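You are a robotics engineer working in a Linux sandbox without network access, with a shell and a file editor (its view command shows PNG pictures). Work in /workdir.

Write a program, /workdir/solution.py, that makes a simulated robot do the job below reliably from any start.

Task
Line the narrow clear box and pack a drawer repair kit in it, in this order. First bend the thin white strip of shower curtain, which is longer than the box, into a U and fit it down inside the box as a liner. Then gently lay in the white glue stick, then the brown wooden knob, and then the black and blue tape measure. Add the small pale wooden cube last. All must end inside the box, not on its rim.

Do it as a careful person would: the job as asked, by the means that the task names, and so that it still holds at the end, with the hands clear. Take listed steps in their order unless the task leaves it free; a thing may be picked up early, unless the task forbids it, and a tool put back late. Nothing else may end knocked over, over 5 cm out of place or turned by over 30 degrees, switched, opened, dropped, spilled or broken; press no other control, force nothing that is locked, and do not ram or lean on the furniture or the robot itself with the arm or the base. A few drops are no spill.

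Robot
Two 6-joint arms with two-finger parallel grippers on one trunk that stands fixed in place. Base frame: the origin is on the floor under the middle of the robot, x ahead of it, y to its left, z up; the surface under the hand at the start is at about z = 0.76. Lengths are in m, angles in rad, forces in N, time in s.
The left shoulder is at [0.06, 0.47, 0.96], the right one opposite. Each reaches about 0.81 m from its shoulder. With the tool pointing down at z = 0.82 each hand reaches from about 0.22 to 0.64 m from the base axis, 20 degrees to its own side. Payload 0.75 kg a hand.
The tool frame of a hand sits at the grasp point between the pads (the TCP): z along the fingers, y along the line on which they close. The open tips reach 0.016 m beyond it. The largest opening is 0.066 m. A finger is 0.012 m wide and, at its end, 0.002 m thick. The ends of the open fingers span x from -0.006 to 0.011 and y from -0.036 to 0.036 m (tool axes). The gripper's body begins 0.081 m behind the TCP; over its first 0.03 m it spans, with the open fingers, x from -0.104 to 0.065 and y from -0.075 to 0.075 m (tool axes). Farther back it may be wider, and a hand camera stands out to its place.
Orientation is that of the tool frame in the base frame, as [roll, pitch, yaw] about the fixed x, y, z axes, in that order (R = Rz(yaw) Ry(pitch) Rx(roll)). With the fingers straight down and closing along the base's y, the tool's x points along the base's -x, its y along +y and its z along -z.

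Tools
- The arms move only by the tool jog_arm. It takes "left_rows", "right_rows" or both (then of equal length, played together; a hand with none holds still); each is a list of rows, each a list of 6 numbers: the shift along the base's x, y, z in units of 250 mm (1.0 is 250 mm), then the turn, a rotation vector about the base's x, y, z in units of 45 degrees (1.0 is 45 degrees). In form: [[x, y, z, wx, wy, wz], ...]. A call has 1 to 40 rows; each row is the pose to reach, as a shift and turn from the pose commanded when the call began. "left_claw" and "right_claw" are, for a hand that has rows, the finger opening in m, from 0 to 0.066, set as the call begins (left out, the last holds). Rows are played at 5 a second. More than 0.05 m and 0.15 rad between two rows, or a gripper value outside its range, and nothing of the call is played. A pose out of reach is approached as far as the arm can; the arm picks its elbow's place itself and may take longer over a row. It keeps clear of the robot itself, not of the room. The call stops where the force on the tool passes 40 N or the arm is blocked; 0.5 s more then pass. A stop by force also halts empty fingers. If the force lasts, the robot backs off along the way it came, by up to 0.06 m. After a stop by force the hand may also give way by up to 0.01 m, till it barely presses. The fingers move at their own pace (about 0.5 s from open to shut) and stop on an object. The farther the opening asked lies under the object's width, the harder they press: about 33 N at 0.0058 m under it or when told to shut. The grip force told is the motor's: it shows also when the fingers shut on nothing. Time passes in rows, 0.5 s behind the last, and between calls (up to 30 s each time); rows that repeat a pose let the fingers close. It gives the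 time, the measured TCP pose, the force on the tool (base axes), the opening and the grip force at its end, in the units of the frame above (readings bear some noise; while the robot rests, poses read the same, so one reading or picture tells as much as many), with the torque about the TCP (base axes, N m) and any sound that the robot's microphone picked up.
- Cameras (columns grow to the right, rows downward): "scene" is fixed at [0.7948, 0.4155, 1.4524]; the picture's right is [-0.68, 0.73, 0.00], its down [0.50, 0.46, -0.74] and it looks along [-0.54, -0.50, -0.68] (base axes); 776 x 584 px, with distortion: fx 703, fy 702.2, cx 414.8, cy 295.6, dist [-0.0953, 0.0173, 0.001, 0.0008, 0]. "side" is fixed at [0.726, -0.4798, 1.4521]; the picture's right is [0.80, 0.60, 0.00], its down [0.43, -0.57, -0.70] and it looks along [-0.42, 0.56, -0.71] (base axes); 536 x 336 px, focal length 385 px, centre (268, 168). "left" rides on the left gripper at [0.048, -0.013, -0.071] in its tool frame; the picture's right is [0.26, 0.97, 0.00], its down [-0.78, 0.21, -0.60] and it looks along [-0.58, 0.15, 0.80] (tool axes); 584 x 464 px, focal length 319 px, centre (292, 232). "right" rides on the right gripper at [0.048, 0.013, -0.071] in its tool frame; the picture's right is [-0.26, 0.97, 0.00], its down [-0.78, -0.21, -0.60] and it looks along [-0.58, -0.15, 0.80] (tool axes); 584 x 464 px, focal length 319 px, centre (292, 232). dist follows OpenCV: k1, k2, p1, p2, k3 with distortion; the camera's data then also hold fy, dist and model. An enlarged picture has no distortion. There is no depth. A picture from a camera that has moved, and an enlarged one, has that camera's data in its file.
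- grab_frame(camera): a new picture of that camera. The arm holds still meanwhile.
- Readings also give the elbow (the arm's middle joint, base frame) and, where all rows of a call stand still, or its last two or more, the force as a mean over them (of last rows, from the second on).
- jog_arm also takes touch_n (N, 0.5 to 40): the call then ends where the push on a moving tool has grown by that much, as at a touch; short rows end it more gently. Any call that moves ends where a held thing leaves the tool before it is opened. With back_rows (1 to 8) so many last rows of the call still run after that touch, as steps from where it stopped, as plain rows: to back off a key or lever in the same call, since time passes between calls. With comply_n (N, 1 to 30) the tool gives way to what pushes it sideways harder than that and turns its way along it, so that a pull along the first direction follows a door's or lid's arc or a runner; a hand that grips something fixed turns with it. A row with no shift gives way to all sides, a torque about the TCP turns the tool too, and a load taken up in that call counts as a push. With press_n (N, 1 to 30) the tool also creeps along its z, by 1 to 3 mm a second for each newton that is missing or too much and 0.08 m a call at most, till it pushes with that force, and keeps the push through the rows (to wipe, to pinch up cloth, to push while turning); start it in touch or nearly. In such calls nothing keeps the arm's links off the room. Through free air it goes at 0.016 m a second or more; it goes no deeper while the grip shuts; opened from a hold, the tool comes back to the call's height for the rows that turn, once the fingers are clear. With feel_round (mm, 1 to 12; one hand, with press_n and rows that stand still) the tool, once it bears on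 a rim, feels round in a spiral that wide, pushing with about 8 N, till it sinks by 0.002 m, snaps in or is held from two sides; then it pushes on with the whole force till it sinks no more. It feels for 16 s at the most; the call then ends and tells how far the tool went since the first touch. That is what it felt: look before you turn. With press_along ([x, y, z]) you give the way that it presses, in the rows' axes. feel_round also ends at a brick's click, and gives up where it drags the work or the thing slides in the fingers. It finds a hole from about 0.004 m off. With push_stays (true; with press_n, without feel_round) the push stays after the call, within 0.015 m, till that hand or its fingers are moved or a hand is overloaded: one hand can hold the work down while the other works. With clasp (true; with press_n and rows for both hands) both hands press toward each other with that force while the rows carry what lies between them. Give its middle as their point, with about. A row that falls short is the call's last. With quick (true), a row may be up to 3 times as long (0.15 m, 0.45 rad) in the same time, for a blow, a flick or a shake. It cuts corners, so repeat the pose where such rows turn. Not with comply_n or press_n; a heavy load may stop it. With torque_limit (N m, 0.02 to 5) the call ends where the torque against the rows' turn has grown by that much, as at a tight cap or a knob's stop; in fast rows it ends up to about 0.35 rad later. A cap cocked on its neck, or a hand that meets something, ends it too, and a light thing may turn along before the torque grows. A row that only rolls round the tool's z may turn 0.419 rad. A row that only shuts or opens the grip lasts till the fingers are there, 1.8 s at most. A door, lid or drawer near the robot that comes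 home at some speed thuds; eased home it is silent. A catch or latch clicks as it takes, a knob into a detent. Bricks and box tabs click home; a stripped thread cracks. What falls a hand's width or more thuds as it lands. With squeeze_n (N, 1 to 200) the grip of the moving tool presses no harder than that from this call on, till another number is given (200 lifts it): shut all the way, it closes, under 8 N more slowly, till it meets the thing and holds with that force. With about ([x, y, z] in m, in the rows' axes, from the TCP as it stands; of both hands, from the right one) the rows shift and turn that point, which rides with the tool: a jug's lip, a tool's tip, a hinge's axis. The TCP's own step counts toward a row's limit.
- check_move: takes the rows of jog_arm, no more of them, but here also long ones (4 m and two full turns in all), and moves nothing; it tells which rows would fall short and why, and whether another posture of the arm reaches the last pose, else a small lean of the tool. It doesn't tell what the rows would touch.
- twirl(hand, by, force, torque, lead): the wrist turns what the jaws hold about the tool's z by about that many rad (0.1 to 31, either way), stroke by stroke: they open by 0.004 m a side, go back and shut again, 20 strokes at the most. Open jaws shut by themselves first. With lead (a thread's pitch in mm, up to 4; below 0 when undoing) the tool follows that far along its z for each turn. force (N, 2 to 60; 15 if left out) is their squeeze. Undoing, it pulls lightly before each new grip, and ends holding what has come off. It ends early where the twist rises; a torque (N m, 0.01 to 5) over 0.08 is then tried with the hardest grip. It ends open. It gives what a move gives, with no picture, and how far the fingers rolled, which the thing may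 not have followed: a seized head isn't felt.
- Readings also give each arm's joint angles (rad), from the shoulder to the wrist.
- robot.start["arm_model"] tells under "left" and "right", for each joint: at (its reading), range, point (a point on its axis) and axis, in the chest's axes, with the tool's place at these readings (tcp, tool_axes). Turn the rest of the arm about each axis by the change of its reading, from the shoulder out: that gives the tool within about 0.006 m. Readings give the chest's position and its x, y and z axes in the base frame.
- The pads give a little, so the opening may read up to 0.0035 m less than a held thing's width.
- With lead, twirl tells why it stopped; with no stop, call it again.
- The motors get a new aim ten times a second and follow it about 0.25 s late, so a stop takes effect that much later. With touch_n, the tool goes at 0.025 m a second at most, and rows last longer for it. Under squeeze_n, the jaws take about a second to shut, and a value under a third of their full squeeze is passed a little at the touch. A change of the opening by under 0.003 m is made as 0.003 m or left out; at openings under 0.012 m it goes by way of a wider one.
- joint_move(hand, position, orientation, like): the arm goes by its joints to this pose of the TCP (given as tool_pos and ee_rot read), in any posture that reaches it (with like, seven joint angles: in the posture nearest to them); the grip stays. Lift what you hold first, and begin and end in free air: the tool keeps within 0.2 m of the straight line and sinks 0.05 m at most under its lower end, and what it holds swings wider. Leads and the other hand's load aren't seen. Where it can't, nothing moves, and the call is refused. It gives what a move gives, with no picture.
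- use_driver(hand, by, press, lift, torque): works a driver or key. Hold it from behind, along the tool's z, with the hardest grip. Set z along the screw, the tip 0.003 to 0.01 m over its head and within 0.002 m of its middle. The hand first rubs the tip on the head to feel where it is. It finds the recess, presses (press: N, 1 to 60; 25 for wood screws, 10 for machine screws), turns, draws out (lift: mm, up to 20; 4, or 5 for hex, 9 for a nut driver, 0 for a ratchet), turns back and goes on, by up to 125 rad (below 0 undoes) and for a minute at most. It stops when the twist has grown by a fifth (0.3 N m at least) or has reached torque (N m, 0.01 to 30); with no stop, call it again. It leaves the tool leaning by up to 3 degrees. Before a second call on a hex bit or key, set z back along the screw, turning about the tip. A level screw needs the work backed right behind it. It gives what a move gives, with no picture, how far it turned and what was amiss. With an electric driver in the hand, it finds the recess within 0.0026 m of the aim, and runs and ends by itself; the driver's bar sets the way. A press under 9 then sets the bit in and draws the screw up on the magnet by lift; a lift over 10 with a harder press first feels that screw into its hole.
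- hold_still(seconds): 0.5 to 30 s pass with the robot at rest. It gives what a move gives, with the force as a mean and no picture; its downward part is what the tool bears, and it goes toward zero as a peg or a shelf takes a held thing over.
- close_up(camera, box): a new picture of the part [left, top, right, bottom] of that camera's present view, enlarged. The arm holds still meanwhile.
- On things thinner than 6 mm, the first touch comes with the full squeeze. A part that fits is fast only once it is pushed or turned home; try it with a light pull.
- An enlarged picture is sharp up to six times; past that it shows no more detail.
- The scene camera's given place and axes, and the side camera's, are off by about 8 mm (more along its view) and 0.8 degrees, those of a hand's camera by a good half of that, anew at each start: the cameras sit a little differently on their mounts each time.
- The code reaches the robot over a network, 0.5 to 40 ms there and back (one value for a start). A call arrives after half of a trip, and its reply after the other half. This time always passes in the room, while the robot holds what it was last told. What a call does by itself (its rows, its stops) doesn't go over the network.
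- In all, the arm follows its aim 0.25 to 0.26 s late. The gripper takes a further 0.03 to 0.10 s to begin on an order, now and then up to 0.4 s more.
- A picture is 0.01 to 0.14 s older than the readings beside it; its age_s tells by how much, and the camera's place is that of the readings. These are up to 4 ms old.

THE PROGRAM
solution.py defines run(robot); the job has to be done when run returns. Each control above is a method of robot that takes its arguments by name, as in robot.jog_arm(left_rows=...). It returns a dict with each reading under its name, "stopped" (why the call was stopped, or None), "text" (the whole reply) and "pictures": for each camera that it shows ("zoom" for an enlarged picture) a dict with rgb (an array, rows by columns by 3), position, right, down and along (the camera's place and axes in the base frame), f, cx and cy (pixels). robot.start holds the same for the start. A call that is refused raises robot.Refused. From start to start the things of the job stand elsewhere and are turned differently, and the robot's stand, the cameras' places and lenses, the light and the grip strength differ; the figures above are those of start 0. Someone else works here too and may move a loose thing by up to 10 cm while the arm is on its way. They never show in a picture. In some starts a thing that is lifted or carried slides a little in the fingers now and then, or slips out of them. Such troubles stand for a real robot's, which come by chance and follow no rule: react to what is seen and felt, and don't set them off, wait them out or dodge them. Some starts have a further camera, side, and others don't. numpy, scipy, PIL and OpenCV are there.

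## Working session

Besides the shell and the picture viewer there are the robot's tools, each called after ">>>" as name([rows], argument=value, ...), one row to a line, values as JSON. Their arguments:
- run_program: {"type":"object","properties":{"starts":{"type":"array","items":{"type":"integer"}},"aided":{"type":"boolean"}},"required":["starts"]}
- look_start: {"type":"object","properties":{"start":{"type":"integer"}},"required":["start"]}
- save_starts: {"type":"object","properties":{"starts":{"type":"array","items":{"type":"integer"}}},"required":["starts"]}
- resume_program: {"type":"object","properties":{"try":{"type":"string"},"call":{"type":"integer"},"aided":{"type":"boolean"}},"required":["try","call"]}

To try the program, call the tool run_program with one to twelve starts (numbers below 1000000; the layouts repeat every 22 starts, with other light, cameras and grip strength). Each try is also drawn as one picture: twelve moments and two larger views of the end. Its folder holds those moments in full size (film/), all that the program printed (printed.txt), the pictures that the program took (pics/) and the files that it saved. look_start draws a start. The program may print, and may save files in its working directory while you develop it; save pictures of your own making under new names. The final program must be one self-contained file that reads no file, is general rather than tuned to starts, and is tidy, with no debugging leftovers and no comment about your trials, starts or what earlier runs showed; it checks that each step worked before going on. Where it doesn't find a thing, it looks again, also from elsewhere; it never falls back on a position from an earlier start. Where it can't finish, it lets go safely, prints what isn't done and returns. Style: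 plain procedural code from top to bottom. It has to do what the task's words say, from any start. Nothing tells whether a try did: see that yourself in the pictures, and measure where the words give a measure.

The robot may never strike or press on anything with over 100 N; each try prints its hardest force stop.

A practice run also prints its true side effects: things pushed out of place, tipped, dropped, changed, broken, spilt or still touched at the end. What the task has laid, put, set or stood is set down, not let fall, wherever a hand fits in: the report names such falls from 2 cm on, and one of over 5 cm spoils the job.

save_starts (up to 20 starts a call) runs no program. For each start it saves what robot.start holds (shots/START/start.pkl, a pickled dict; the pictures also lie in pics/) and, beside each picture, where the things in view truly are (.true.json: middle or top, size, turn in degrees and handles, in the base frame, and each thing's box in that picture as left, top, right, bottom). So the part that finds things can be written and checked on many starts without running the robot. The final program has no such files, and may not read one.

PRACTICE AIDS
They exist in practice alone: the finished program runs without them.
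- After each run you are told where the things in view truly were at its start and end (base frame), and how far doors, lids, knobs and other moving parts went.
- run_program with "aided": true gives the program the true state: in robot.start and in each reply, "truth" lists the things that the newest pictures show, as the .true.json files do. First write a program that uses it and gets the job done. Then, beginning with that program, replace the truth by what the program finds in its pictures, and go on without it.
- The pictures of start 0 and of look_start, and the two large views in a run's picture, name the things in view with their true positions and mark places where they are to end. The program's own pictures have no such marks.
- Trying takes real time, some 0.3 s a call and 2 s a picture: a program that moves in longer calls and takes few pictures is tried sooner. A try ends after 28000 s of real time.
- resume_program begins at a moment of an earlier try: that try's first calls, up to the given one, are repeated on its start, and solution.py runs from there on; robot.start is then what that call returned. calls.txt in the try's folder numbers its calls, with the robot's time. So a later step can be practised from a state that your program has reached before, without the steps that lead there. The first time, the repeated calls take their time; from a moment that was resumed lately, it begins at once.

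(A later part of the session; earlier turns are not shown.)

```bash
cd /workdir; cat runs/018_start0/log.txt | cut -c1-170
```

```text
find box 24 (array([ 0.4002, -0.004 ,  0.7602]), np.float64(89.3), np.float64(0.97), np.float64(9.4))
find strip 24 (array([ 0.368 , -0.2036,  0.7602]), np.float64(3.6), np.float64(0.83), np.float64(8.8))
find stick 24 (array([ 0.2798, -0.0028,  0.7602]), np.float64(89.4), np.float64(0.8), np.float64(7.0))
find knob 24 (array([0.4224, 0.254 , 0.7602]), np.float64(0.0), np.float64(0.87), np.float64(11.0))
find tape 24 (array([0.3358, 0.2357, 0.7602]), np.float64(16.9), np.float64(0.69), np.float64(6.6))
find cube 24 (array([ 0.4567, -0.2667,  0.7602]), np.float64(140.1), np.float64(0.86), np.float64(10.8))
LINE_BOX strip #73
PLAN_LINER  #73
PLAN_LINER -> ('right', -1, 1, 0.35)
PINCH_STRIP  #73
  move l [0.37  0.269 0.254] err [-1.2 -0.3 -5.2] 1.2 F [-12.   9.  -5.] gap 0.0661 #74 
  move r [ 0.451 -0.198  0.13 ] err [-6.1 -2.5 -8.5] 1.2 F [-14.  -6.   1.] gap 0.0301 #75 
  move r [ 0.451 -0.198  0.092] err [0.3 0.9 1.7] 0.5 F [4. 2. 6.] gap 0.0301 #76 
  look 1 r  box [0.4, 0.0, 0.79] y-90.0 t0
  look 2 l  box [0.4, 0.0, 0.79] y-90.0 t0
  fit strip [1, 2] [ 0.368  -0.2036  0.7602] y4.0 moved [0. 0. 0.] clear 0.85 seen 1.40
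  move r [ 0.451 -0.198  0.032] err [ 0.5 -0.6  0.6] 0.1 F [4. 2. 6.] gap 0.0301 #81 
  look 3 r  box [0.4, 0.0, 0.79] y-90.0 t0
  look 4 l  box [0.4, 0.0, 0.79] y-90.0 t0
  fit strip [3, 4] [ 0.3678 -0.2036  0.7602] y3.9 moved [-0.2  0.   0. ] clear 0.85 seen 1.38
  move r [ 0.451 -0.198  0.017] err [-0.4 -0.6  0.5] 0.2 F [4. 2. 5.] gap 0.0301 #86 
  move r [ 0.451 -0.198 -0.003] err [1.6 0.8 5.2] 0.7 F [ 1. -1. 12.] gap 0.0301 #87 
  grip r 0.0000 gap 0.0014 #88
  move r [ 0.431 -0.199  0.067] err [4.7 0.7 0.7] 0.8 F [13.  6. -7.] gap 0.001 #89 
  move r [ 0.371 -0.203  0.262] err [1.  1.1 2.4] 0.4 F [-0. -1. -9.] gap 0.001 #90 
PINCH_STRIP -> True
DRAPE  #90
  move r [0.401 0.086 0.26 ] err [-0.9 -1.  -0.3] 0.2 F [6. 5. 1.] gap 0.001 #93 
  look 5 l  box [0.4, 0.0, 0.79] y-90.0 t0
  fit box [5] [ 0.3993 -0.0031  0.7602] y88.8 moved [-0.9  0.9  0. ] clear 0.90 seen 1.00
  move r [0.401 0.087 0.21 ] err [-0.3 -0.1 -0.8] 0.2 F [ 2. -0.  4.] gap 0.001 #96 
  move r [0.4   0.047 0.17 ] err [-0.8  0.8  6.8] 0.7 F [11. 13. -7.] gap 0.001 #97 
  move r [0.4   0.017 0.13 ] err [-1.7 -2.5 -5.6] 0.7 F [ -8. -14.   1.] gap 0.001 #98 
  move r [ 0.399 -0.013  0.09 ] err [-1.  -0.2 -2. ] 0.5 F [-4. -3.  3.] gap 0.001 #100 
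  look 6 l  box [0.4, 0.0, 0.79] y-90.0 t0
  fit box [6] [ 0.4004 -0.0035  0.7602] y89.4 moved [ 1.1 -0.4  0. ] clear 0.90 seen 0.89
  move r [ 0.4   -0.044  0.068] err [ 0.2 -0.8  1.7] 0.6 F [-10. -14.   1.] gap 0.001 #103 
  look 7 l  box [0.4, 0.0, 0.79] y-90.0 t0
  fit box [7] [ 0.3995 -0.0026  0.7602] y88.5 moved [-0.9  0.9  0. ] clear 0.90 seen 0.90
  move r [ 0.398 -0.061  0.049] err [-0.6  0.3  0.6] 0.4 F [ -9. -15.   2.] gap 0.001 #106 
DRAPE -> True
  grip r 0.0120 gap 0.0119 #107
  move r [ 0.397 -0.06   0.09 ] err [1.  2.3 2.3] 0.3 F [ -1.  -1. -10.] gap 0.0119 #108 
INSPECT  #108
  move r [ 0.398 -0.057  0.13 ] err [ 0.2  0.4 -0.4] 0.2 F [-1. -1. -8.] gap 0.0119 #109 
  move r [ 0.398 -0.047  0.154] err [ 0.1  0.2 -3. ] 2.9 F [-18. -22.  -6.] gap 0.0658 #110 
  look 8 r  box [0.4, 0.0, 0.79] y-90.0 t0
  look 9 l  box [0.4, 0.0, 0.79] y-90.0 t0
  fit box [8, 9] [ 0.4004 -0.0031  0.7602] y89.3 moved [ 0.9 -0.5  0. ] clear 0.92 seen 2.00
PACK stick #114
TAKE ('stick', 'right', 0.3, 'cost 16.4 room 0.0120 0.0001', (-1, 1)) #114
  move r [ 0.28  -0.002  0.13 ] err [1.7 0.9 6.8] 0.6 F [10. 18. -0.] gap 0.0297 #115 
  look 10 r  box [0.4, 0.0, 0.79] y-90.0 t0
  fit stick [10] [0.2808 0.0033 0.7602] y-90.1 moved [1.  6.1 0. ] clear 0.85 seen 0.61
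  move r [0.281 0.004 0.027] err [-0.8  1.  -0.7] 0.3 F [ 5. 11.  1.] gap 0.0297 #121 
  look 11 r  box [0.4, 0.0, 0.79] y-90.0 t0
  fit stick [11] [0.282  0.0105 0.7602] y-90.5 moved [1.2 7.2 0. ] clear 0.88 seen 0.94
  move r [0.282 0.011 0.027] err [-0.6  0.2 -1. ] 0.2 F [ -7. -11.   3.] gap 0.0297 #125 
  move r [0.282 0.011 0.004] err [1.5 2.3 5.3] 0.8 F [ 0. -3. 20.] gap 0.0297 #130 
  grip r 0.0000 gap 0.0095 #131
  move r [0.282 0.011 0.13 ] err [ -4.1  -9.9 -23.5] 3.4 F [-0. -1. -8.] gap 0.0095 #132 
TAKE -> True
PUT ('stick', 'right', 0.3) #132
  move r [0.278 0.001 0.13 ] err [ 0.4  0.7 -1. ] 0.1 F [-2. -1. -9.] gap 0.0095 #133 
  move r [ 0.403 -0.002  0.13 ] err [-1.5  0.2 -5.3] 0.7 F [-21. -21.  -3.] gap 0.0095 #134 
  move r [ 0.402 -0.002  0.074] err [-0.4 -0.4 -1.1] 0.2 F [16. 18.  1.] gap 0.0095 #139 
  look 12 l  box [0.4, 0.0, 0.79] y-90.0 t0 stick [0.4, -0.015, 0.835] y116.0 t94
  look 13 r  box [0.4, 0.0, 0.79] y-90.0 t0 stick [0.4, -0.015, 0.835] y116.0 t94
  fit box [12, 13] [ 0.4004 -0.0031  0.7602] y89.8 moved [0. 0. 0.] clear 0.91 seen 0.80
  move r [ 0.402 -0.002  0.074] err [ 0.4  0.8 -0.6] 0.2 F [16. 16.  1.] gap 0.0095 #146 
  look 14 l  box [0.4, 0.0, 0.79] y-90.0 t0 stick [0.401, -0.014, 0.835] y117.0 t94
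  look 15 r  box [0.4, 0.0, 0.79] y-90.0 t0 stick [0.401, -0.014, 0.835] y117.0 t94
  fit box [14, 15] [ 0.4006 -0.0031  0.7602] y89.8 moved [0.2 0.  0. ] clear 0.91 seen 0.80
  move r [ 0.386 -0.002  0.023] err [-0.9 -0.9  0.7] 0.3 F [-11. -12.   3.] gap 0.0095 #155 
  look 16 l  box [0.399, -0.002, 0.79] y-91.0 t0 stick [0.385, -0.015, 0.786] y119.0 t94
  look 17 r  box [0.399, -0.002, 0.79] y-91.0 t0 stick [0.385, -0.015, 0.786] y119.0 t94
  fit box [16, 17] [ 0.3987 -0.0039  0.7602] y87.3 moved [-1.9 -0.8  0. ] clear 0.89 seen 0.65
  move r [ 0.382 -0.002  0.009] err [0.5 1.  1.2] 0.4 F [ -9. -10.   6.] gap 0.0095 #161 
  grip r 0.0165 gap 0.0164 #162
  move r [ 0.403 -0.002  0.076] err [ 0.9  1.3 -0. ] 0.3 F [-5. -4. -8.] gap 0.0164 #163 
PUT -> True
INSPECT  #163
  move r [ 0.404 -0.001  0.13 ] err [2.3 1.5 2.4] 0.5 F [-5. -4. -8.] gap 0.0164 #164 
  move r [ 0.397 -0.048  0.154] err [ 1.4 -0.2 -0.7] 0.8 F [20. 24.  3.] gap 0.0655 #165 
  look 18 r  box [0.399, -0.002, 0.79] y-91.0 t0
  look 19 l  box [0.399, -0.002, 0.79] y-91.0 t0
  fit box [18, 19] [ 0.3992 -0.0049  0.7602] y88.2 moved [ 0.4 -1.   0. ] clear 0.93 seen 1.95
PACK knob #169
TAKE ('knob', 'left', 0.3, 'cost 1.2 room 0.0120 0.0077', (-1, 1)) #169
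  move r [ 0.369 -0.278  0.254] err [1.9 3.7 9.2] 0.9 F [13.  9.  4.] gap 0.0655 #170 
  move l [0.425 0.253 0.13 ] err [-3.8  3.9  2.3] 1.4 F [ 2. -2.  6.] gap 0.043 #171 
  look 20 l  box [0.399, -0.002, 0.79] y-91.0 t0
  fit knob [20] [0.4226 0.255  0.7602] y150.0 moved [0.2 1.  0. ] clear 0.82 seen 0.74
  move l [0.425 0.254 0.042] err [-0.4  1.  -1. ] 0.4 F [ 4. -3.  6.] gap 0.043 #174 
  look 21 l  box [0.399, -0.002, 0.79] y-91.0 t0
  fit knob [21] [0.4217 0.2552 0.7602] y150.0 moved [-0.9  0.2  0. ] clear 0.79 seen 1.00
  move l [0.424 0.254 0.042] err [-0.8  1.1 -1.3] 0.4 F [-2.  3.  1.] gap 0.043 #181 
  move l [0.424 0.254 0.017] err [-0.9  0.3  0.6] 0.2 F [ 3. -3.  6.] gap 0.043 #182 
  grip l 0.0000 gap 0.021 #183
  move l [0.424 0.254 0.13 ] err [ 1.3  0.3 -0.7] 0.5 F [ -1.   0. -10.] gap 0.021 #184 
TAKE -> True
PUT ('knob', 'left', 0.3) #184
  move l [ 0.407 -0.036  0.13 ] err [  0.2   2.4 -12.4] 1.7 F [-15.  24.  -2.] gap 0.021 #185 
  move l [ 0.407 -0.036  0.09 ] err [ 0.5 -0.2 -1. ] 0.1 F [ 13. -17.   1.] gap 0.021 #188 
  look 22 r  box [0.399, -0.002, 0.79] y-91.0 t0 knob [0.407, -0.033, 0.844] y-18.0 t8
  look 23 l  box [0.399, -0.002, 0.79] y-91.0 t0 knob [0.406, -0.033, 0.844] y-18.0 t8
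  fit box [22, 23] [ 0.3985 -0.0058  0.7602] y89.1 moved [-0.7 -0.9  0. ] clear 0.90 seen 0.95
  move l [ 0.407 -0.037  0.09 ] err [0.4 0.6 0.2] 0.3 F [-13.  22.  -2.] gap 0.021 #193 
  look 24 r  box [0.399, -0.002, 0.79] y-91.0 t0 knob [0.407, -0.033, 0.846] y-17.0 t8
  look 25 l  box [0.399, -0.002, 0.79] y-91.0 t0 knob [0.407, -0.034, 0.846] y-17.0 t8
  fit box [24, 25] [ 0.3985 -0.0058  0.7602] y89.1 moved [0. 0. 0.] clear 0.90 seen 0.96
  move l [ 0.405 -0.043  0.037] err [-0.4  0.7  2.4] 0.2 F [-13.  20.   0.] gap 0.021 #202 
  look 26 r  box [0.399, -0.002, 0.79] y-91.0 t0 knob [0.405, -0.039, 0.795] y-17.0 t7
  look 27 l  box [0.399, -0.002, 0.79] y-91.0 t0 knob [0.405, -0.039, 0.795] y-17.0 t7
  fit box [26, 27] [ 0.3994 -0.006   0.7602] y87.8 moved [ 0.9 -0.2  0. ] clear 0.89 seen 0.52
  move l [ 0.405 -0.045  0.023] err [-0.2 -0.2  0.7] 0.1 F [-12.  18.   5.] gap 0.021 #207 
  grip l 0.0280 gap 0.028 #208
  move l [ 0.407 -0.037  0.092] err [ 0.5 -1.8 -0.7] 0.3 F [-2.  2. -8.] gap 0.028 #209 
PUT -> True
INSPECT  #209
  move l [ 0.407 -0.039  0.13 ] err [ 1.2 -0.3  0.2] 0.1 F [-2.  2. -8.] gap 0.028 #210 
  move l [0.401 0.038 0.154] err [ 1.  -1.1  0.2] 2.8 F [-14.  16.  -3.] gap 0.0661 #211 
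  look 28 l  box [0.399, -0.002, 0.79] y-91.0 t0
  look 29 r  box [0.399, -0.002, 0.79] y-91.0 t0
  fit box [28, 29] [ 0.3996 -0.0062  0.7602] y88.0 moved [ 0.2 -0.2  0. ] clear 0.91 seen 1.86
  fit knob [28, 29] [ 0.4044 -0.0458  0.7658] y88.5 moved [2.5 0.4 0. ] clear 0.54 seen 2.00
PACK tape #215
TAKE ('tape', 'left', 0.15, 'cost 3.5 room 0.0120 0.0044', (-1, 1)) #215
  move l [0.338 0.236 0.13 ] err [-0.6 -0.7 11.4] 2.6 F [ 11. -13.  -1.] gap 0.056 #216 
  look 30 l  box [0.399, -0.002, 0.79] y-91.0 t0
  fit tape [30] [0.3354 0.2359 0.7602] y-162.2 moved [-0.4  0.2  0. ] clear 0.61 seen 0.56
  move l [0.337 0.236 0.082] err [ 0.   0.3 -0.6] 0.1 F [-4.  2.  5.] gap 0.056 #220 
  look 31 l  box [0.399, -0.002, 0.79] y-91.0 t0
  fit tape [31] [0.3358 0.2352 0.7602] y-164.0 moved [ 0.4 -0.7  0. ] clear 0.63 seen 0.79
  move l [0.338 0.236 0.082] err [ 0.8 -0.3 -0.8] 0.2 F [-3.  2.  0.] gap 0.056 #223 
  move l [0.338 0.236 0.038] err [ 0.8 -0.8 -0.2] 0.2 F [-4.  2.  0.] gap 0.056 #226 
  grip l 0.0000 gap 0.0315 #227
STOP call 228 stopped in row 5 (left hand): the held thing left the tool; the commanded pose is now the measured one | left joints allow a turn about the tool's z of: [4.
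  move l [0.338 0.236 0.13 ] err [ 1.7 -1.4  0.1] 0.4 F [-1.  1.  0.] gap 0.0 #228 stopped in row 5 (left hand): the held thing left the tool; the commanded pose is now t
Traceback (most recent call last):
  File "solution.py", line 1114, in run
    try: _run(Spy(robot))
         ~~~~^^^^^^^^^^^^
  File "solution.py", line 1036, in run
    pack(name)
    ~~~~^^^^^^
  File "solution.py", line 1100, in f
    r = g(*a, **k)
  File "solution.py", line 997, in pack
    if take(name, plan):
       ~~~~^^^^^^^^^^^^
  File "solution.py", line 1100, in f
    r = g(*a, **k)
  File "solution.py", line 962, in take
    go(hand, raised(p, R), R, step=0.02)
    ~~^^^^^^^^^^^^^^^^^^^^^^^^^^^^^^^^^^
  File "solution.py", line 710, in go
    raise Trouble("the %s arm was stopped: %s" % (hand, stopped))
<run_path>.Trouble: the left arm was stopped: stopped in row 5 (left hand): the held thing left the tool; the commanded pose is now the measured one

END 261.0
```

```bash
cd /workdir && ls && wc -l src/* dev/dbg.py && cat src/10_head.py src/20_arm.py src/30_cal.py
```

```text
__pycache__
dev
pics
runs
shots
solution.py
src
start0
   45 src/10_head.py
  141 src/20_arm.py
  173 src/30_cal.py
  177 src/40_see.py
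  162 src/50_plan.py
  340 src/60_job.py
   78 dev/dbg.py
 1116 total
import itertools

import cv2
import numpy as np
from scipy import ndimage, optimize
from scipy.spatial import ConvexHull
from scipy.spatial.transform import Rotation

HANDS = ("right", "left")
SIDE = {"right": -1.0, "left": 1.0}
UP = np.array([0.0, 0.0, 1.0])
DOWN = np.diag([-1.0, 1.0, -1.0])         # fingers straight down, closing along the base's y
OPEN = 0.066
TIP = np.array([0.0032, 0.0, 0.016])      # middle of the fingertips in the tool frame
JOINTS = [0, 1, 3, 4, 5, 6]               # the readings hold a dummy third joint
FRICTION = np.array([2.5, 8.0, 6.0, 2.0, 3.5, 2.5]) * 1e-3    # rad that a joint trails its command
STRAIN = np.array([0.0, 0.028, 0.0, 0.0, 0.0, 0.0])            # and so much more for each metre of reach

state = {}   # the robot, its last readings, the arms' models and what is known of the table


class Trouble(Exception):
    """A step that could not be done."""


def turn(vector):
    return Rotation.from_rotvec(vector).as_matrix()


def turn_of(matrix):
    return Rotation.from_matrix(matrix).as_rotvec()


def unit(v):
    return v / np.linalg.norm(v, axis=-1, keepdims=True)


def heading(yaw):
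    return np.array([np.cos(yaw), np.sin(yaw), 0.0])


def upright(matrix):
    u, _, v = np.linalg.svd(matrix)
    return u @ v


# ---------------------------------------------------------------- arms

def make_arm(start, hand):
    """The arm's geometry, with no joint offsets or camera shift known yet."""
    model, chest = start["arm_model"][hand], np.array(start["chest position"])
    return dict(at=np.array(model["at"])[JOINTS], point=np.array(model["point"])[JOINTS] + chest,
                axis=unit(np.array(model["axis"])[JOINTS]), range=np.array(model["range"])[JOINTS],
                tcp=np.array(model["tcp"]) + chest, axes=upright(np.array(model["tool_axes"]).T),
                error=np.zeros(12), play=np.zeros(6))


def forward(arm, q):
    """Place, axes and Jacobian of the tool at these joint angles."""
    R, shift, axes, points = np.eye(3), np.zeros(3), [], []
    for step, point, axis in zip(turn(arm["axis"] * (q - arm["at"])[:, None]), arm["point"], arm["axis"]):
        axes.append(R @ axis)
        points.append(R @ point + shift)
        shift, R = shift + R @ (point - step @ point), R @ step
    p, axes = R @ arm["tcp"] + shift, np.array(axes)
    return p, R @ arm["axes"], np.vstack([np.cross(axes, p - np.array(points)).T, axes.T])


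def inverse(arm, p, R, q):
    """Joint angles near q that give this pose, or None."""
    for _ in range(40):
        at, axes, J = forward(arm, q)
        miss = np.r_[p - at, turn_of(R @ axes.T)]
        if np.abs(miss).max() < 2e-5:
            return q
        step = np.linalg.solve(J.T @ J + 1e-5 * np.eye(6), J.T @ miss)
        q = q + step * min(1.0, 0.4 / np.abs(step).max())
        q[2] = max(q[2], 0.1)
    return None


def read_joints(hand):
    """The joint angles as the motors read them, refined by the finer reading of the tool's pose."""
    reply = state["reply"]
    q = np.array(reply[hand + "_joint angles"])[JOINTS]
    R = Rotation.from_euler("xyz", reply[hand + "_ee_rot"]).as_matrix()
    at, axes, J = forward(state[hand], q)
    miss = np.r_[(np.array(reply[hand + "_tool_pos"]) - at) * 10, turn_of(R @ axes.T)]
    J = J * np.array([10, 10, 10, 1, 1, 1])[:, None]
    return q + np.linalg.solve(J.T @ J + np.eye(6), J.T @ miss)


def tool_pose(hand):
    """Where the tool truly is."""
    return forward(state[hand], read_joints(hand) + state[hand]["error"][:6])[:2]


def gap(hand):
    return state["reply"][hand + "_finger_gap"]


def posture(hand, p, R, near=None, elbow=0.5):
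    """The readings that put the tool truly at this pose, or None where that is at the edge of the arm's reach."""
    arm = state[hand]
    if near is None:
        out = p - arm["point"][0]
        yaw = np.arctan2(R[1, 1], R[0, 1]) - np.pi / 2
        swing = -SIDE[hand] * np.arctan2(out[1], out[0])
        roll = swing + SIDE[hand] * yaw
        near = np.array([swing, 0.3, 1.4, 0.0, 1.4, np.arctan2(np.sin(roll), np.cos(roll))])
    q = inverse(arm, p, R, near + arm["error"][:6])
    if q is None:
        return None
    q = q - arm["error"][:6]
    inside = np.all(q > arm["range"][:, 0] + 0.08) and np.all(q < arm["range"][:, 1] - 0.08)
    return q if inside and q[2] > elbow else None


def play(hand, path, claw=None, pressing=False, **options):
    """Run through these joint readings, each joint led by as much as its friction makes it trail."""
    arm = state[hand]
    for first in range(0, len(path), 30):
        q = before = read_joints(hand)
        origin, axes, _ = forward(arm, q + arm["play"])
        lead, rows = arm["play"], [np.zeros(6)]
        for target in path[first:first + 30]:
            most = FRICTION + STRAIN * np.linalg.norm((forward(arm, target)[0] - arm["point"][0])[:2])
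            lead = np.clip(lead + 8 * (target - q), -most, most)
            q = target
            p, R, _ = forward(arm, q + lead)
            row = np.r_[p - origin, turn_of(R @ axes.T)]
            step = row - rows[-1]
            parts = int(max(np.linalg.norm(step[:3]) / 0.048, np.linalg.norm(step[3:]) / 0.145)) + 1
            rows += [row - step * k / parts for k in range(parts - 1, -1, -1)]
        call = {hand + "_rows": (np.array(rows[1:41]) / np.repeat([0.25, np.pi / 4], 3)).tolist(), **options}
        if claw is not None:
            call[hand + "_claw"] = float(claw)
        reply = state["reply"] = state["robot"].jog_arm(**call)
        now = read_joints(hand)
        if reply["stopped"] or "approached as far" in reply["text"]:
            arm["play"] = np.zeros(6)
            return reply["stopped"] or "out of reach"
        arm["play"] = q + lead - now
        if not pressing:
            arm["play"] = np.where(np.abs(now - before) > 0.004, lead, np.clip(arm["play"], -most, most))
    return None


def line(hand, poses, step):
    """Joint readings along straight lines through these poses, by the joints where a line leaves the reach."""
    q, (p0, R0), path = read_joints(hand), tool_pose(hand), []
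    for p1, R1 in poses:
        w = turn_of(R1 @ R0.T)
        count = int(max(np.linalg.norm(p1 - p0) / step, np.linalg.norm(w) / (4 * step))) + 1
        part = [q]
        for k in np.arange(1, count + 1) / count:
            part.append(posture(hand, p0 + k * (p1 - p0), turn(k * w) @ R0, part[-1], elbow=0.4))
            if part[-1] is None or np.abs(part[-1] - part[-2]).max() > 0.5:
                end = posture(hand, p1, R1, elbow=0.4)
                if end is None:
                    raise Trouble("a place is out of the %s arm's reach" % hand)
                part = list(np.linspace(q, end, max(count, int(np.abs(end - q).max() / 0.08) + 1) + 1))
                break
        path += part[1:]
        q, p0, R0 = path[-1], p1, R1
    return path


def move(hand, p, R, step=0.03, within=None, **options):
    """Move straight to a pose and, if asked, correct it till it is that near. Returns why it stopped, or None."""
    stopped = play(hand, line(hand, [(p, R)], step), **options)
    for _ in range(4 if within else 0):
        at, axes = tool_pose(hand)
        if stopped or max(np.linalg.norm(p - at), 0.1 * np.linalg.norm(turn_of(R @ axes.T))) < within:
            break
        stopped = play(hand, line(hand, [(p, R)], step))
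    return stopped


def grip(hand, opening, rows=3, **options):
    """Set the fingers while the arm keeps its command."""
    call = {hand + "_rows": [[0.0] * 6] * rows, hand + "_claw": float(opening)}
    before = read_joints(hand)
    state["reply"] = state["robot"].jog_arm(**call, **options)
    state[hand]["play"] = state[hand]["play"] + before - read_joints(hand)


# ---------------------------------------------------------------- cameras

def camera_axes(picture):
    return upright(np.array([picture["right"], picture["down"], picture["along"]]).T)


def place_camera(view, error):
    """True place and axes of a hand's camera, given the joint offsets and the camera's shift on its mount."""
    p, R, _ = forward(state[view["hand"]], view["q"] + error[:6])
    return p + R @ (view["mount"] + error[6:9]), R @ turn(error[9:]) @ view["mount_axes"]


def take_picture(hand):
    """A picture of the hand's camera, with the camera's true pose."""
    robot = state["robot"]
    state["reply"] = robot.hold_still(seconds=0.5)
    picture = robot.grab_frame(camera=hand)["pictures"][hand]
    q = read_joints(hand)
    p, R, _ = forward(state[hand], q)
    view = dict(hand=hand, q=q, gap=gap(hand), rgb=np.asarray(picture["rgb"]), f=picture["f"],
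                centre=np.array([picture["cx"], picture["cy"]]) - 0.5,
                mount=(np.array(picture["position"]) - p) @ R, mount_axes=R.T @ camera_axes(picture))
    view["C"], view["R"] = place_camera(view, state[hand]["error"])
    return view


def project(view, points):
    local = (points - view["C"]) @ view["R"]
    return local[..., :2] / np.maximum(local[..., 2:], 1e-3) * view["f"] + view["centre"]


def sight(view, pixels):
    """The directions of these pixels in the camera's own axes."""
    flat = (pixels - view["centre"]) / view["f"]
    return unit(np.concatenate([flat, np.ones_like(flat[..., :1])], axis=-1))


def back_project(view, pixels, height):
    ray = sight(view, pixels) @ view["R"].T
    return view["C"] + ray * (height - view["C"][2]) / np.minimum(ray[..., 2:], -1e-3)


def find_fingertips(views):
    """The open fingers' outline in a hand's pictures, and the pixel in the middle of each fingertip's edge."""
    bright = np.percentile([view["rgb"].max(axis=2) for view in views], 75, axis=0).astype(np.float32)
    level = 0.5 * (np.percentile(bright, 5) + np.percentile(bright, 70))
    fine = cv2.resize(bright, None, fx=4, fy=4, interpolation=cv2.INTER_CUBIC) < level
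    edges = []
    for outline in cv2.findContours(fine.astype(np.uint8), cv2.RETR_EXTERNAL, cv2.CHAIN_APPROX_NONE)[0]:
        corners = (cv2.approxPolyDP(outline, 5, True)[:, 0] + 0.5) / 4 - 0.5
        edges += zip(corners, np.roll(corners, 1, axis=0))
    edges = np.array(edges)
    ends = back_project(dict(views[0], C=views[0]["mount"] * [1, 1, -1], R=views[0]["mount_axes"] * [[1], [1], [-1]]),
                        edges, -TIP[2])[..., :2]
    tips = []
    for side in (-1, 1):
        miss = (np.linalg.norm(np.abs(ends[:, 0] - ends[:, 1]) - [0.01, 0], axis=1)
                + 0.25 * np.linalg.norm(ends.mean(axis=1) - [TIP[0], side * OPEN / 2], axis=1))
        if miss.min() < 0.006:
            tips.append((TIP + [0, side * views[0]["gap"] / 2, 0], edges[miss.argmin()].mean(axis=0)))
    return bright < level, tips


def find_features(view, fingers):
    free = cv2.dilate(fingers.astype(np.uint8), np.ones((11, 11), np.uint8)) == 0
    sift = cv2.SIFT_create(1000, contrastThreshold=0.008, edgeThreshold=8, enable_precise_upscale=True)
    points, words = sift.detectAndCompute(cv2.cvtColor(view["rgb"], cv2.COLOR_RGB2GRAY), free.astype(np.uint8))
    if len(points) < 2:
        return np.eye(3), np.eye(3, 128, dtype=np.float32), np.ones(3)
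    return (sight(view, np.array([point.pt for point in points])), np.sqrt(words / words.sum(axis=1, keepdims=True)),
            np.array([max(1.0, point.size / 4) for point in points]))


def match_features(views, features, slack):
    """Like features of two pictures whose rays meet, to within slack (rad), at about the table's level."""
    matches = []
    for a, b in itertools.combinations(range(len(views)), 2):
        base = views[b]["C"] - views[a]["C"]
        if np.linalg.norm(base) < 0.02:
            continue
        likeness = features[a][1] @ features[b][1].T
        i, j = np.arange(len(likeness)), likeness.argmax(axis=1)
        best, mutual = likeness[i, j], likeness.argmax(axis=0)[j] == i
        likeness[i, j] = 0
        keep = mutual & (1 - best < 0.7 * (1 - likeness.max(axis=1)))
        i, j = i[keep], j[keep]
        ray_a, ray_b = features[a][0][i] @ views[a]["R"].T, features[b][0][j] @ views[b]["R"].T
        point, miss = meet(views[a]["C"], ray_a, views[b]["C"], ray_b)
        keep = (np.abs(miss) < slack) & (np.abs(point[:, 2] - 0.8) < 0.1 + 2 * slack)
        if keep.sum() >= 5:
            matches += [(a, b, *features[a][0][k], *features[b][0][m], max(features[a][2][k], features[b][2][m]))
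                        for k, m in zip(i[keep], j[keep])]
    return np.array(matches).reshape(-1, 9)


def meet(from_a, ray_a, from_b, ray_b):
    """Where pairs of rays come nearest, and the angle by which they miss each other."""
    base, normal = from_b - from_a, np.cross(ray_a, ray_b)
    reach = (np.cross(base, ray_b) * normal).sum(axis=1) / ((normal ** 2).sum(axis=1) + 1e-12)
    lever = np.hypot(np.linalg.norm(np.cross(base, ray_a), axis=1), np.linalg.norm(np.cross(base, ray_b), axis=1))
    return from_a + reach[:, None] * ray_a, (normal * base).sum(axis=1) / (lever + 1e-9)


def calibrate(views):
    """Fit both arms' joint offsets and camera mounts so that the pictures agree; then measure the table's level."""
    spread = np.tile([0.02, 0.01, 0.01, 0.05, 0.05, 0.08] + [0.005] * 3 + [0.01] * 3, 2)
    sample, fingers, tips = {}, {}, {}
    for hand in HANDS:
        own = [view for view in views if view["hand"] == hand]
        sample[hand] = own[0]
        fingers[hand], tips[hand] = find_fingertips(own)
    features = [find_features(view, fingers[view["hand"]]) for view in views]

    def crossings(errors, matches):
        for view in views:
            view["C"], view["R"] = place_camera(view, errors.reshape(2, 12)[HANDS.index(view["hand"])])
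        C, R = np.array([view["C"] for view in views]), np.array([view["R"] for view in views])
        a, b = matches[:, :2].T.astype(int)
        return meet(C[a], np.einsum("nij,nj->ni", R[a], matches[:, 2:5]),
                    C[b], np.einsum("nij,nj->ni", R[b], matches[:, 5:8]))

    def misses(errors, matches, scale):
        miss = crossings(errors, matches)[1] * views[0]["f"] / matches[:, 8] / scale
        parts = [np.sign(miss) * np.sqrt(np.log1p(miss ** 2)), errors / spread]
        for hand, error in zip(HANDS, errors.reshape(2, 12)):
            own = dict(sample[hand], C=sample[hand]["mount"] + error[6:9], R=turn(error[9:]) @ sample[hand]["mount_axes"])
            parts += [project(own, tip) - pixel for tip, pixel in tips[hand]]
        return np.concatenate(parts)

    errors = np.concatenate([state[hand]["error"] for hand in HANDS])
    for slack, scales in ((0.1, (8, 3, 1)), (0.01, (0.7,))):
        matches = match_features(views, features, slack)
        if len(matches) < 100:
            return False
        for scale in scales:
            errors = optimize.least_squares(misses, errors, x_scale=spread, args=(matches, scale), max_nfev=12).x
        points, miss = crossings(errors, matches)
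    for hand, error in zip(HANDS, errors.reshape(2, 12)):
        state[hand]["error"] = error
    good = np.abs(miss) * views[0]["f"] < 0.7
    levels = np.arange(0.74, 0.78, 0.0002)
    counts = np.exp(-0.5 * ((points[good, 2] - levels[:, None]) / 0.001) ** 2).sum(axis=1)
    state["table"] = levels[counts.argmax()]
    return good.sum() > 300


SURVEY = [   # for the right hand, mirrored for the left: x, y, z, lean sideways, lean forward, yaw
    (0.30, -0.12, 1.08, 0.0, 0.0, 0.0), (0.27, -0.04, 1.04, 0.15, 0.15, 0.15), (0.33, -0.02, 0.97, 0.45, -0.1, -0.2),
    (0.36, -0.06, 0.94, 0.3, -0.45, 0.1), (0.38, -0.10, 0.98, 0.0, 0.1, 0.7), (0.40, -0.16, 1.00, -0.2, 0.2, 1.2),
    (0.35, -0.22, 0.95, -0.3, 0.3, 0.5), (0.30, -0.24, 1.02, 0.1, 0.35, 0.0), (0.40, -0.22, 0.94, 0.4, 0.2, -0.5),
    (0.42, -0.28, 1.02, 0.1, 0.1, -1.0), (0.32, -0.34, 1.00, -0.1, -0.1, -0.3), (0.30, -0.36, 1.06, 0.0, 0.25, 0.3)]


def survey_pose(hand, x, y, z, sideways, ahead, yaw):
    mirror = -SIDE[hand]
    return np.array([x, mirror * y, z]), turn([mirror * sideways, 0, 0]) @ turn([0, ahead, 0]) @ turn(mirror * yaw * UP) @ DOWN


def park(hand):
    move(hand, *survey_pose(hand, *SURVEY[-1]))


def survey():
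    """Look over the table from many sides with each hand in turn."""
    views = []
    park("left")
    for hand in HANDS:
        for stop in SURVEY:
            move(hand, *survey_pose(hand, *stop), claw=OPEN)
            views.append(take_picture(hand))
    return views
```

```bash
cd /workdir && cat src/40_see.py
```

```text
# ---------------------------------------------------------------- finding things

def ring(length, width, corner, height):
    """A level rectangle with round corners, as points all round."""
    angle = (np.repeat(np.arange(4), 7) + np.tile(np.linspace(0, 1, 7), 4)) * np.pi / 2
    centre = np.repeat([[1, 1], [-1, 1], [-1, -1], [1, -1]], 7, axis=0) * [length / 2 - corner, width / 2 - corner]
    return np.c_[centre + corner * np.c_[np.cos(angle), np.sin(angle)], np.full(28, height)]


def disc(radius, height):
    return ring(2 * radius, 2 * radius, radius, height)


RIM, FLOOR, BOARD = 0.061, 0.0045, 0.009    # over the table
SHAPES = {    # points whose hull is the thing at rest: x along it, z up from what it lies on
    "box": np.vstack([ring(0.162, 0.090, 0.025, 0.0565), ring(0.161, 0.089, 0.025, 0.0595)]),
    "strip": ring(0.208, 0.060, 0.0, 0.001),
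    "stick": np.vstack([disc(0.0055, end)[:, ::-1] for end in (-0.05, 0.05)]) + 0.0055 * UP,
    "knob": np.vstack([disc(0.010, 0.0), disc(0.0155, 0.004), disc(0.016, 0.010), disc(0.011, 0.027)]),
    "tape": np.vstack([np.vstack([disc(0.0345, side * 0.0145)[:, [0, 2, 1]], disc(0.026, side * 0.018)[:, [0, 2, 1]],
                                  [[-0.0355, side * 0.0145, -0.032], [0.0355, side * 0.0145, -0.032]]])
                       for side in (-1, 1)]).clip([-1, -1, -0.032]) + 0.032 * UP,
    "cube": np.vstack([ring(0.022, 0.022, 0.0, 0.0), ring(0.022, 0.022, 0.0, 0.024)])}
STEP = dict(box=0.03, strip=0.05, stick=0.1, knob=0.4, tape=0.4, cube=0.4)    # a plain edge in each thing's cue
CLEAR = dict(box=0.7, strip=0.5, stick=0.58, knob=0.45, tape=0.45, cube=0.5)  # share of the outline that has to show


def finger(side, opening):
    """Points whose hull is one finger, in the tool frame."""
    levels = ((0.0, -0.002, 0.009, 0.002), (0.052, -0.021, 0.018, 0.024), (0.075, -0.030, 0.027, 0.028))
    return np.array([(x, side * (opening / 2 + y), TIP[2] - up)
                     for up, back, front, thick in levels for x in (back, front) for y in (0.0, thick)])


def hide(view, points, margin=5):
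    """Mark the part of a picture that the hull of these points covers."""
    points = points[(points - view["C"]) @ view["R"][:, 2] > 0.005]
    if len(points) > 2:
        outline = cv2.convexHull(project(view, points).clip(-8000, 8000).astype(np.int32))
        cv2.fillConvexPoly(view["free"], outline, 0.0)
        cv2.polylines(view["free"], [outline], True, 0.0, 2 * margin)


def prepare(view):
    """Add a picture's colours relative to the table's, and what its own fingers leave free."""
    p, R, _ = forward(state[view["hand"]], view["q"] + state[view["hand"]]["error"][:6])
    view["free"] = np.ones(view["rgb"].shape[:2], np.float32)
    for side in (-1, 1):
        hide(view, p + finger(side, view["gap"]) @ R.T)
    rgb = view["rgb"].astype(np.float32) + 8
    sample = rgb[view["free"] > 0][::7]
    sample = sample[sample.max(axis=1) > 0.6 * np.percentile(sample.max(axis=1), 90)]
    tint = np.ptp(np.log(sample), axis=1)
    view["colour"] = np.log(rgb / np.median(sample[tint <= np.percentile(tint, 20) + 0.08], axis=0)).astype(np.float32)
    return view


def cue(view, name):
    """A picture in which the thing is brighter than its surroundings."""
    red, green, blue = cv2.split(view["colour"])
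    if name in ("box", "strip"):
        return (red + green + blue) / 3
    if name == "stick":
        return blue
    if name == "knob":
        like = np.minimum(red - green - 0.3, green - blue + 0.1)
    elif name == "cube":
        like = np.minimum(np.minimum(red - blue - 0.22, 0.35 - red + green), green + 1.1)
    else:
        like = np.maximum(-0.9 - np.maximum(red, green), blue - green - 0.3)
    return (0.5 + 4 * like).clip(0, 1)


def sample_at(image, pixels):
    pixels = pixels.astype(np.float32)
    return cv2.remap(image, pixels[..., 0], pixels[..., 1], cv2.INTER_LINEAR)


def smooth(image, free, sigma):
    return cv2.GaussianBlur(image * free, (0, 0), sigma) / (cv2.GaussianBlur(free, (0, 0), sigma) + 1e-6)


def silhouette(view, points, count=80):
    """Evenly spread points of the hull's outline as the camera sees it, and the outward normals in the picture."""
    order = cv2.convexHull(project(view, points).astype(np.float32), returnPoints=False)[:, 0]
    corners = points[np.r_[order, order[0]]]
    run = np.r_[0, np.linalg.norm(np.diff(corners, axis=0), axis=1).cumsum()]
    at = (np.arange(count) + 0.5) / count * run[-1]
    along = unit(np.diff(project(view, corners), axis=0)[np.searchsorted(run, at) - 1] + 1e-9)
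    return np.array([np.interp(at, run, corners[:, k]) for k in range(3)]).T, along[:, ::-1] * [1, -1]


def edge_scores(name, views, cues, p, R, shifts, turns, size):
    """How well the outline, moved in each of these ways, lies on edges of that size; and how much of it is seen."""
    score, seen = np.zeros((2, len(shifts)))
    for view, image in zip(views, cues):
        points, normals = silhouette(view, p + SHAPES[name] @ R.T)
        pixels = project(view, (points - p) @ turns.transpose(0, 2, 1) + p + shifts[:, None])
        wide = np.clip(size * view["f"] / np.linalg.norm(p - view["C"]), 1.3, 12)
        image = smooth(image, view["free"], 0.6 * wide)
        ends = [pixels + wide * way for way in (-normals, normals, normals[:, ::-1] * [1, -1], normals[:, ::-1] * [-1, 1])]
        inside, outside, ahead, behind = (sample_at(image, end) for end in ends)
        free = sample_at(view["free"], ends[0]) * sample_at(view["free"], ends[1])
        step = inside - outside
        if name == "box":    # the clear rim shows as a step either way or as a thin dark line
            step = np.maximum(np.abs(step), 2 * (inside + outside - 2 * sample_at(image, pixels)))
        step = np.sign(step) * np.maximum(np.abs(step) - np.abs(ahead - behind), 0)
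        score += (free * np.tanh(step / STEP[name])).mean(axis=1)
        seen += free.mean(axis=1)
    return score, seen


def fit(name, views, p, R, span=0.012, ways=None):
    """Slide and turn a thing's outline onto its edges in the pictures.

    The ways are twists (shift, turn); left out, it moves as on a table. The result holds the pose, how clear the
    edges are (0 to 1) and how many outlines' worth of them were in view."""
    if ways is None:
        ways = np.eye(6)[[0, 1] if name == "knob" else [0, 1, 5]]
    ways = ways * np.repeat([1.0, 0.7 / np.linalg.norm(SHAPES[name][:, :2], axis=1).max()], 3)
    grid = np.array(list(itertools.product((0, -1, 1, -2, 2, -3, 3)[:7 if len(ways) < 4 else 5], repeat=len(ways)))) @ ways
    views = [view for view in views if sample_at(view["free"], project(view, p + SHAPES[name] @ R.T)[None]).mean() > 0.1]
    cues = [cue(view, name) for view in views]
    for size in np.geomspace(span / 3, 0.0002, 5):
        shifts, turns = size * grid[:, :3], turn(size * grid[:, 3:])
        score, seen = edge_scores(name, views, cues, p, R, shifts, turns, size * 0.7)
        best = np.argmax(score - 0.002 * np.linalg.norm(grid[:, :3], axis=1))
        p, R = p + shifts[best], turns[best] @ R
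    return dict(p=p, R=R, clear=score[best] / (seen[best] + 0.05), seen=seen[best])


def candidates(name, views, low, high, level, count=5):
    """The likeliest places and turns of a thing that lies at this level within a rectangle of the table."""
    cell = 0.002
    height = level + SHAPES[name][:, 2].mean()
    places = np.stack(np.meshgrid(*(np.arange(a - 0.11, b + 0.11, cell) for a, b in zip(low, high)), [height],
                                  indexing="ij"), axis=-1)[:, :, 0]
    total, weight = np.zeros((2,) + places.shape[:2], np.float32)
    for view in views:
        pixels = project(view, places)
        free = cv2.erode(sample_at(view["free"], pixels), np.ones((3, 3)))
        flat = sample_at(smooth(cue(view, name), view["free"], 0.8), pixels)
        if name == "box":
            flat = np.tanh(np.hypot(*np.gradient(flat)) / (0.5 * STEP[name]))
        elif name in ("strip", "stick"):
            flat = np.tanh((flat - smooth(flat, free, 3)) / (0.3 * STEP[name]))
        total += flat * free
        weight += free
    total /= weight + 0.3
    best, yaws = np.full((2,) + total.shape, -np.inf)
    reach = int(np.linalg.norm(SHAPES[name][:, :2], axis=1).max() / cell) + 10
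    for yaw in np.arange(0, np.pi, 4.0 / (reach - 10) if name != "knob" else np.pi):
        corners = (SHAPES[name] @ turn(yaw * UP).T)[:, 1::-1] / cell + reach
        shape = np.zeros((2 * reach + 1,) * 2, np.float32)
        cv2.fillConvexPoly(shape, cv2.convexHull((16 * corners).astype(np.int32)), 1.0, shift=4)
        if name == "box":
            shape = np.hypot(*np.gradient(cv2.GaussianBlur(shape, (0, 0), 1)))
        score = cv2.filter2D(total, -1, shape - cv2.GaussianBlur(shape, (0, 0), 4))
        best, yaws = np.maximum(best, score), np.where(score > best, yaw, yaws)
    inside = np.all((places[..., :2] >= low) & (places[..., :2] <= high), axis=-1)
    peaks = np.argwhere(inside & (best == ndimage.maximum_filter(best, 9)))
    peaks = peaks[np.argsort(-best[tuple(peaks.T)])[:count]]
    return [(np.r_[places[i, j, :2], level], turn(yaws[i, j] * UP)) for i, j in peaks]


def shows(name, found):
    return found["clear"] > CLEAR[name] and found["seen"] > 0.3


def find(name, views, low=(0.2, -0.56), high=(0.6, 0.46)):
    """The thing's pose within a rectangle of the table, or None where these pictures don't show it."""
    levels = state["table"] + np.array([0.0, BOARD] if name == "stick" else [0.0])
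    fits = [fit(name, views, p, R) for level in levels for p, R in candidates(name, views, low, high, level)]
    fits = [found for found in fits if shows(name, found) and found["seen"] > 0.6]
    return max(fits, key=lambda found: found["clear"] * found["seen"] / (found["seen"] + 1), default=None)
```

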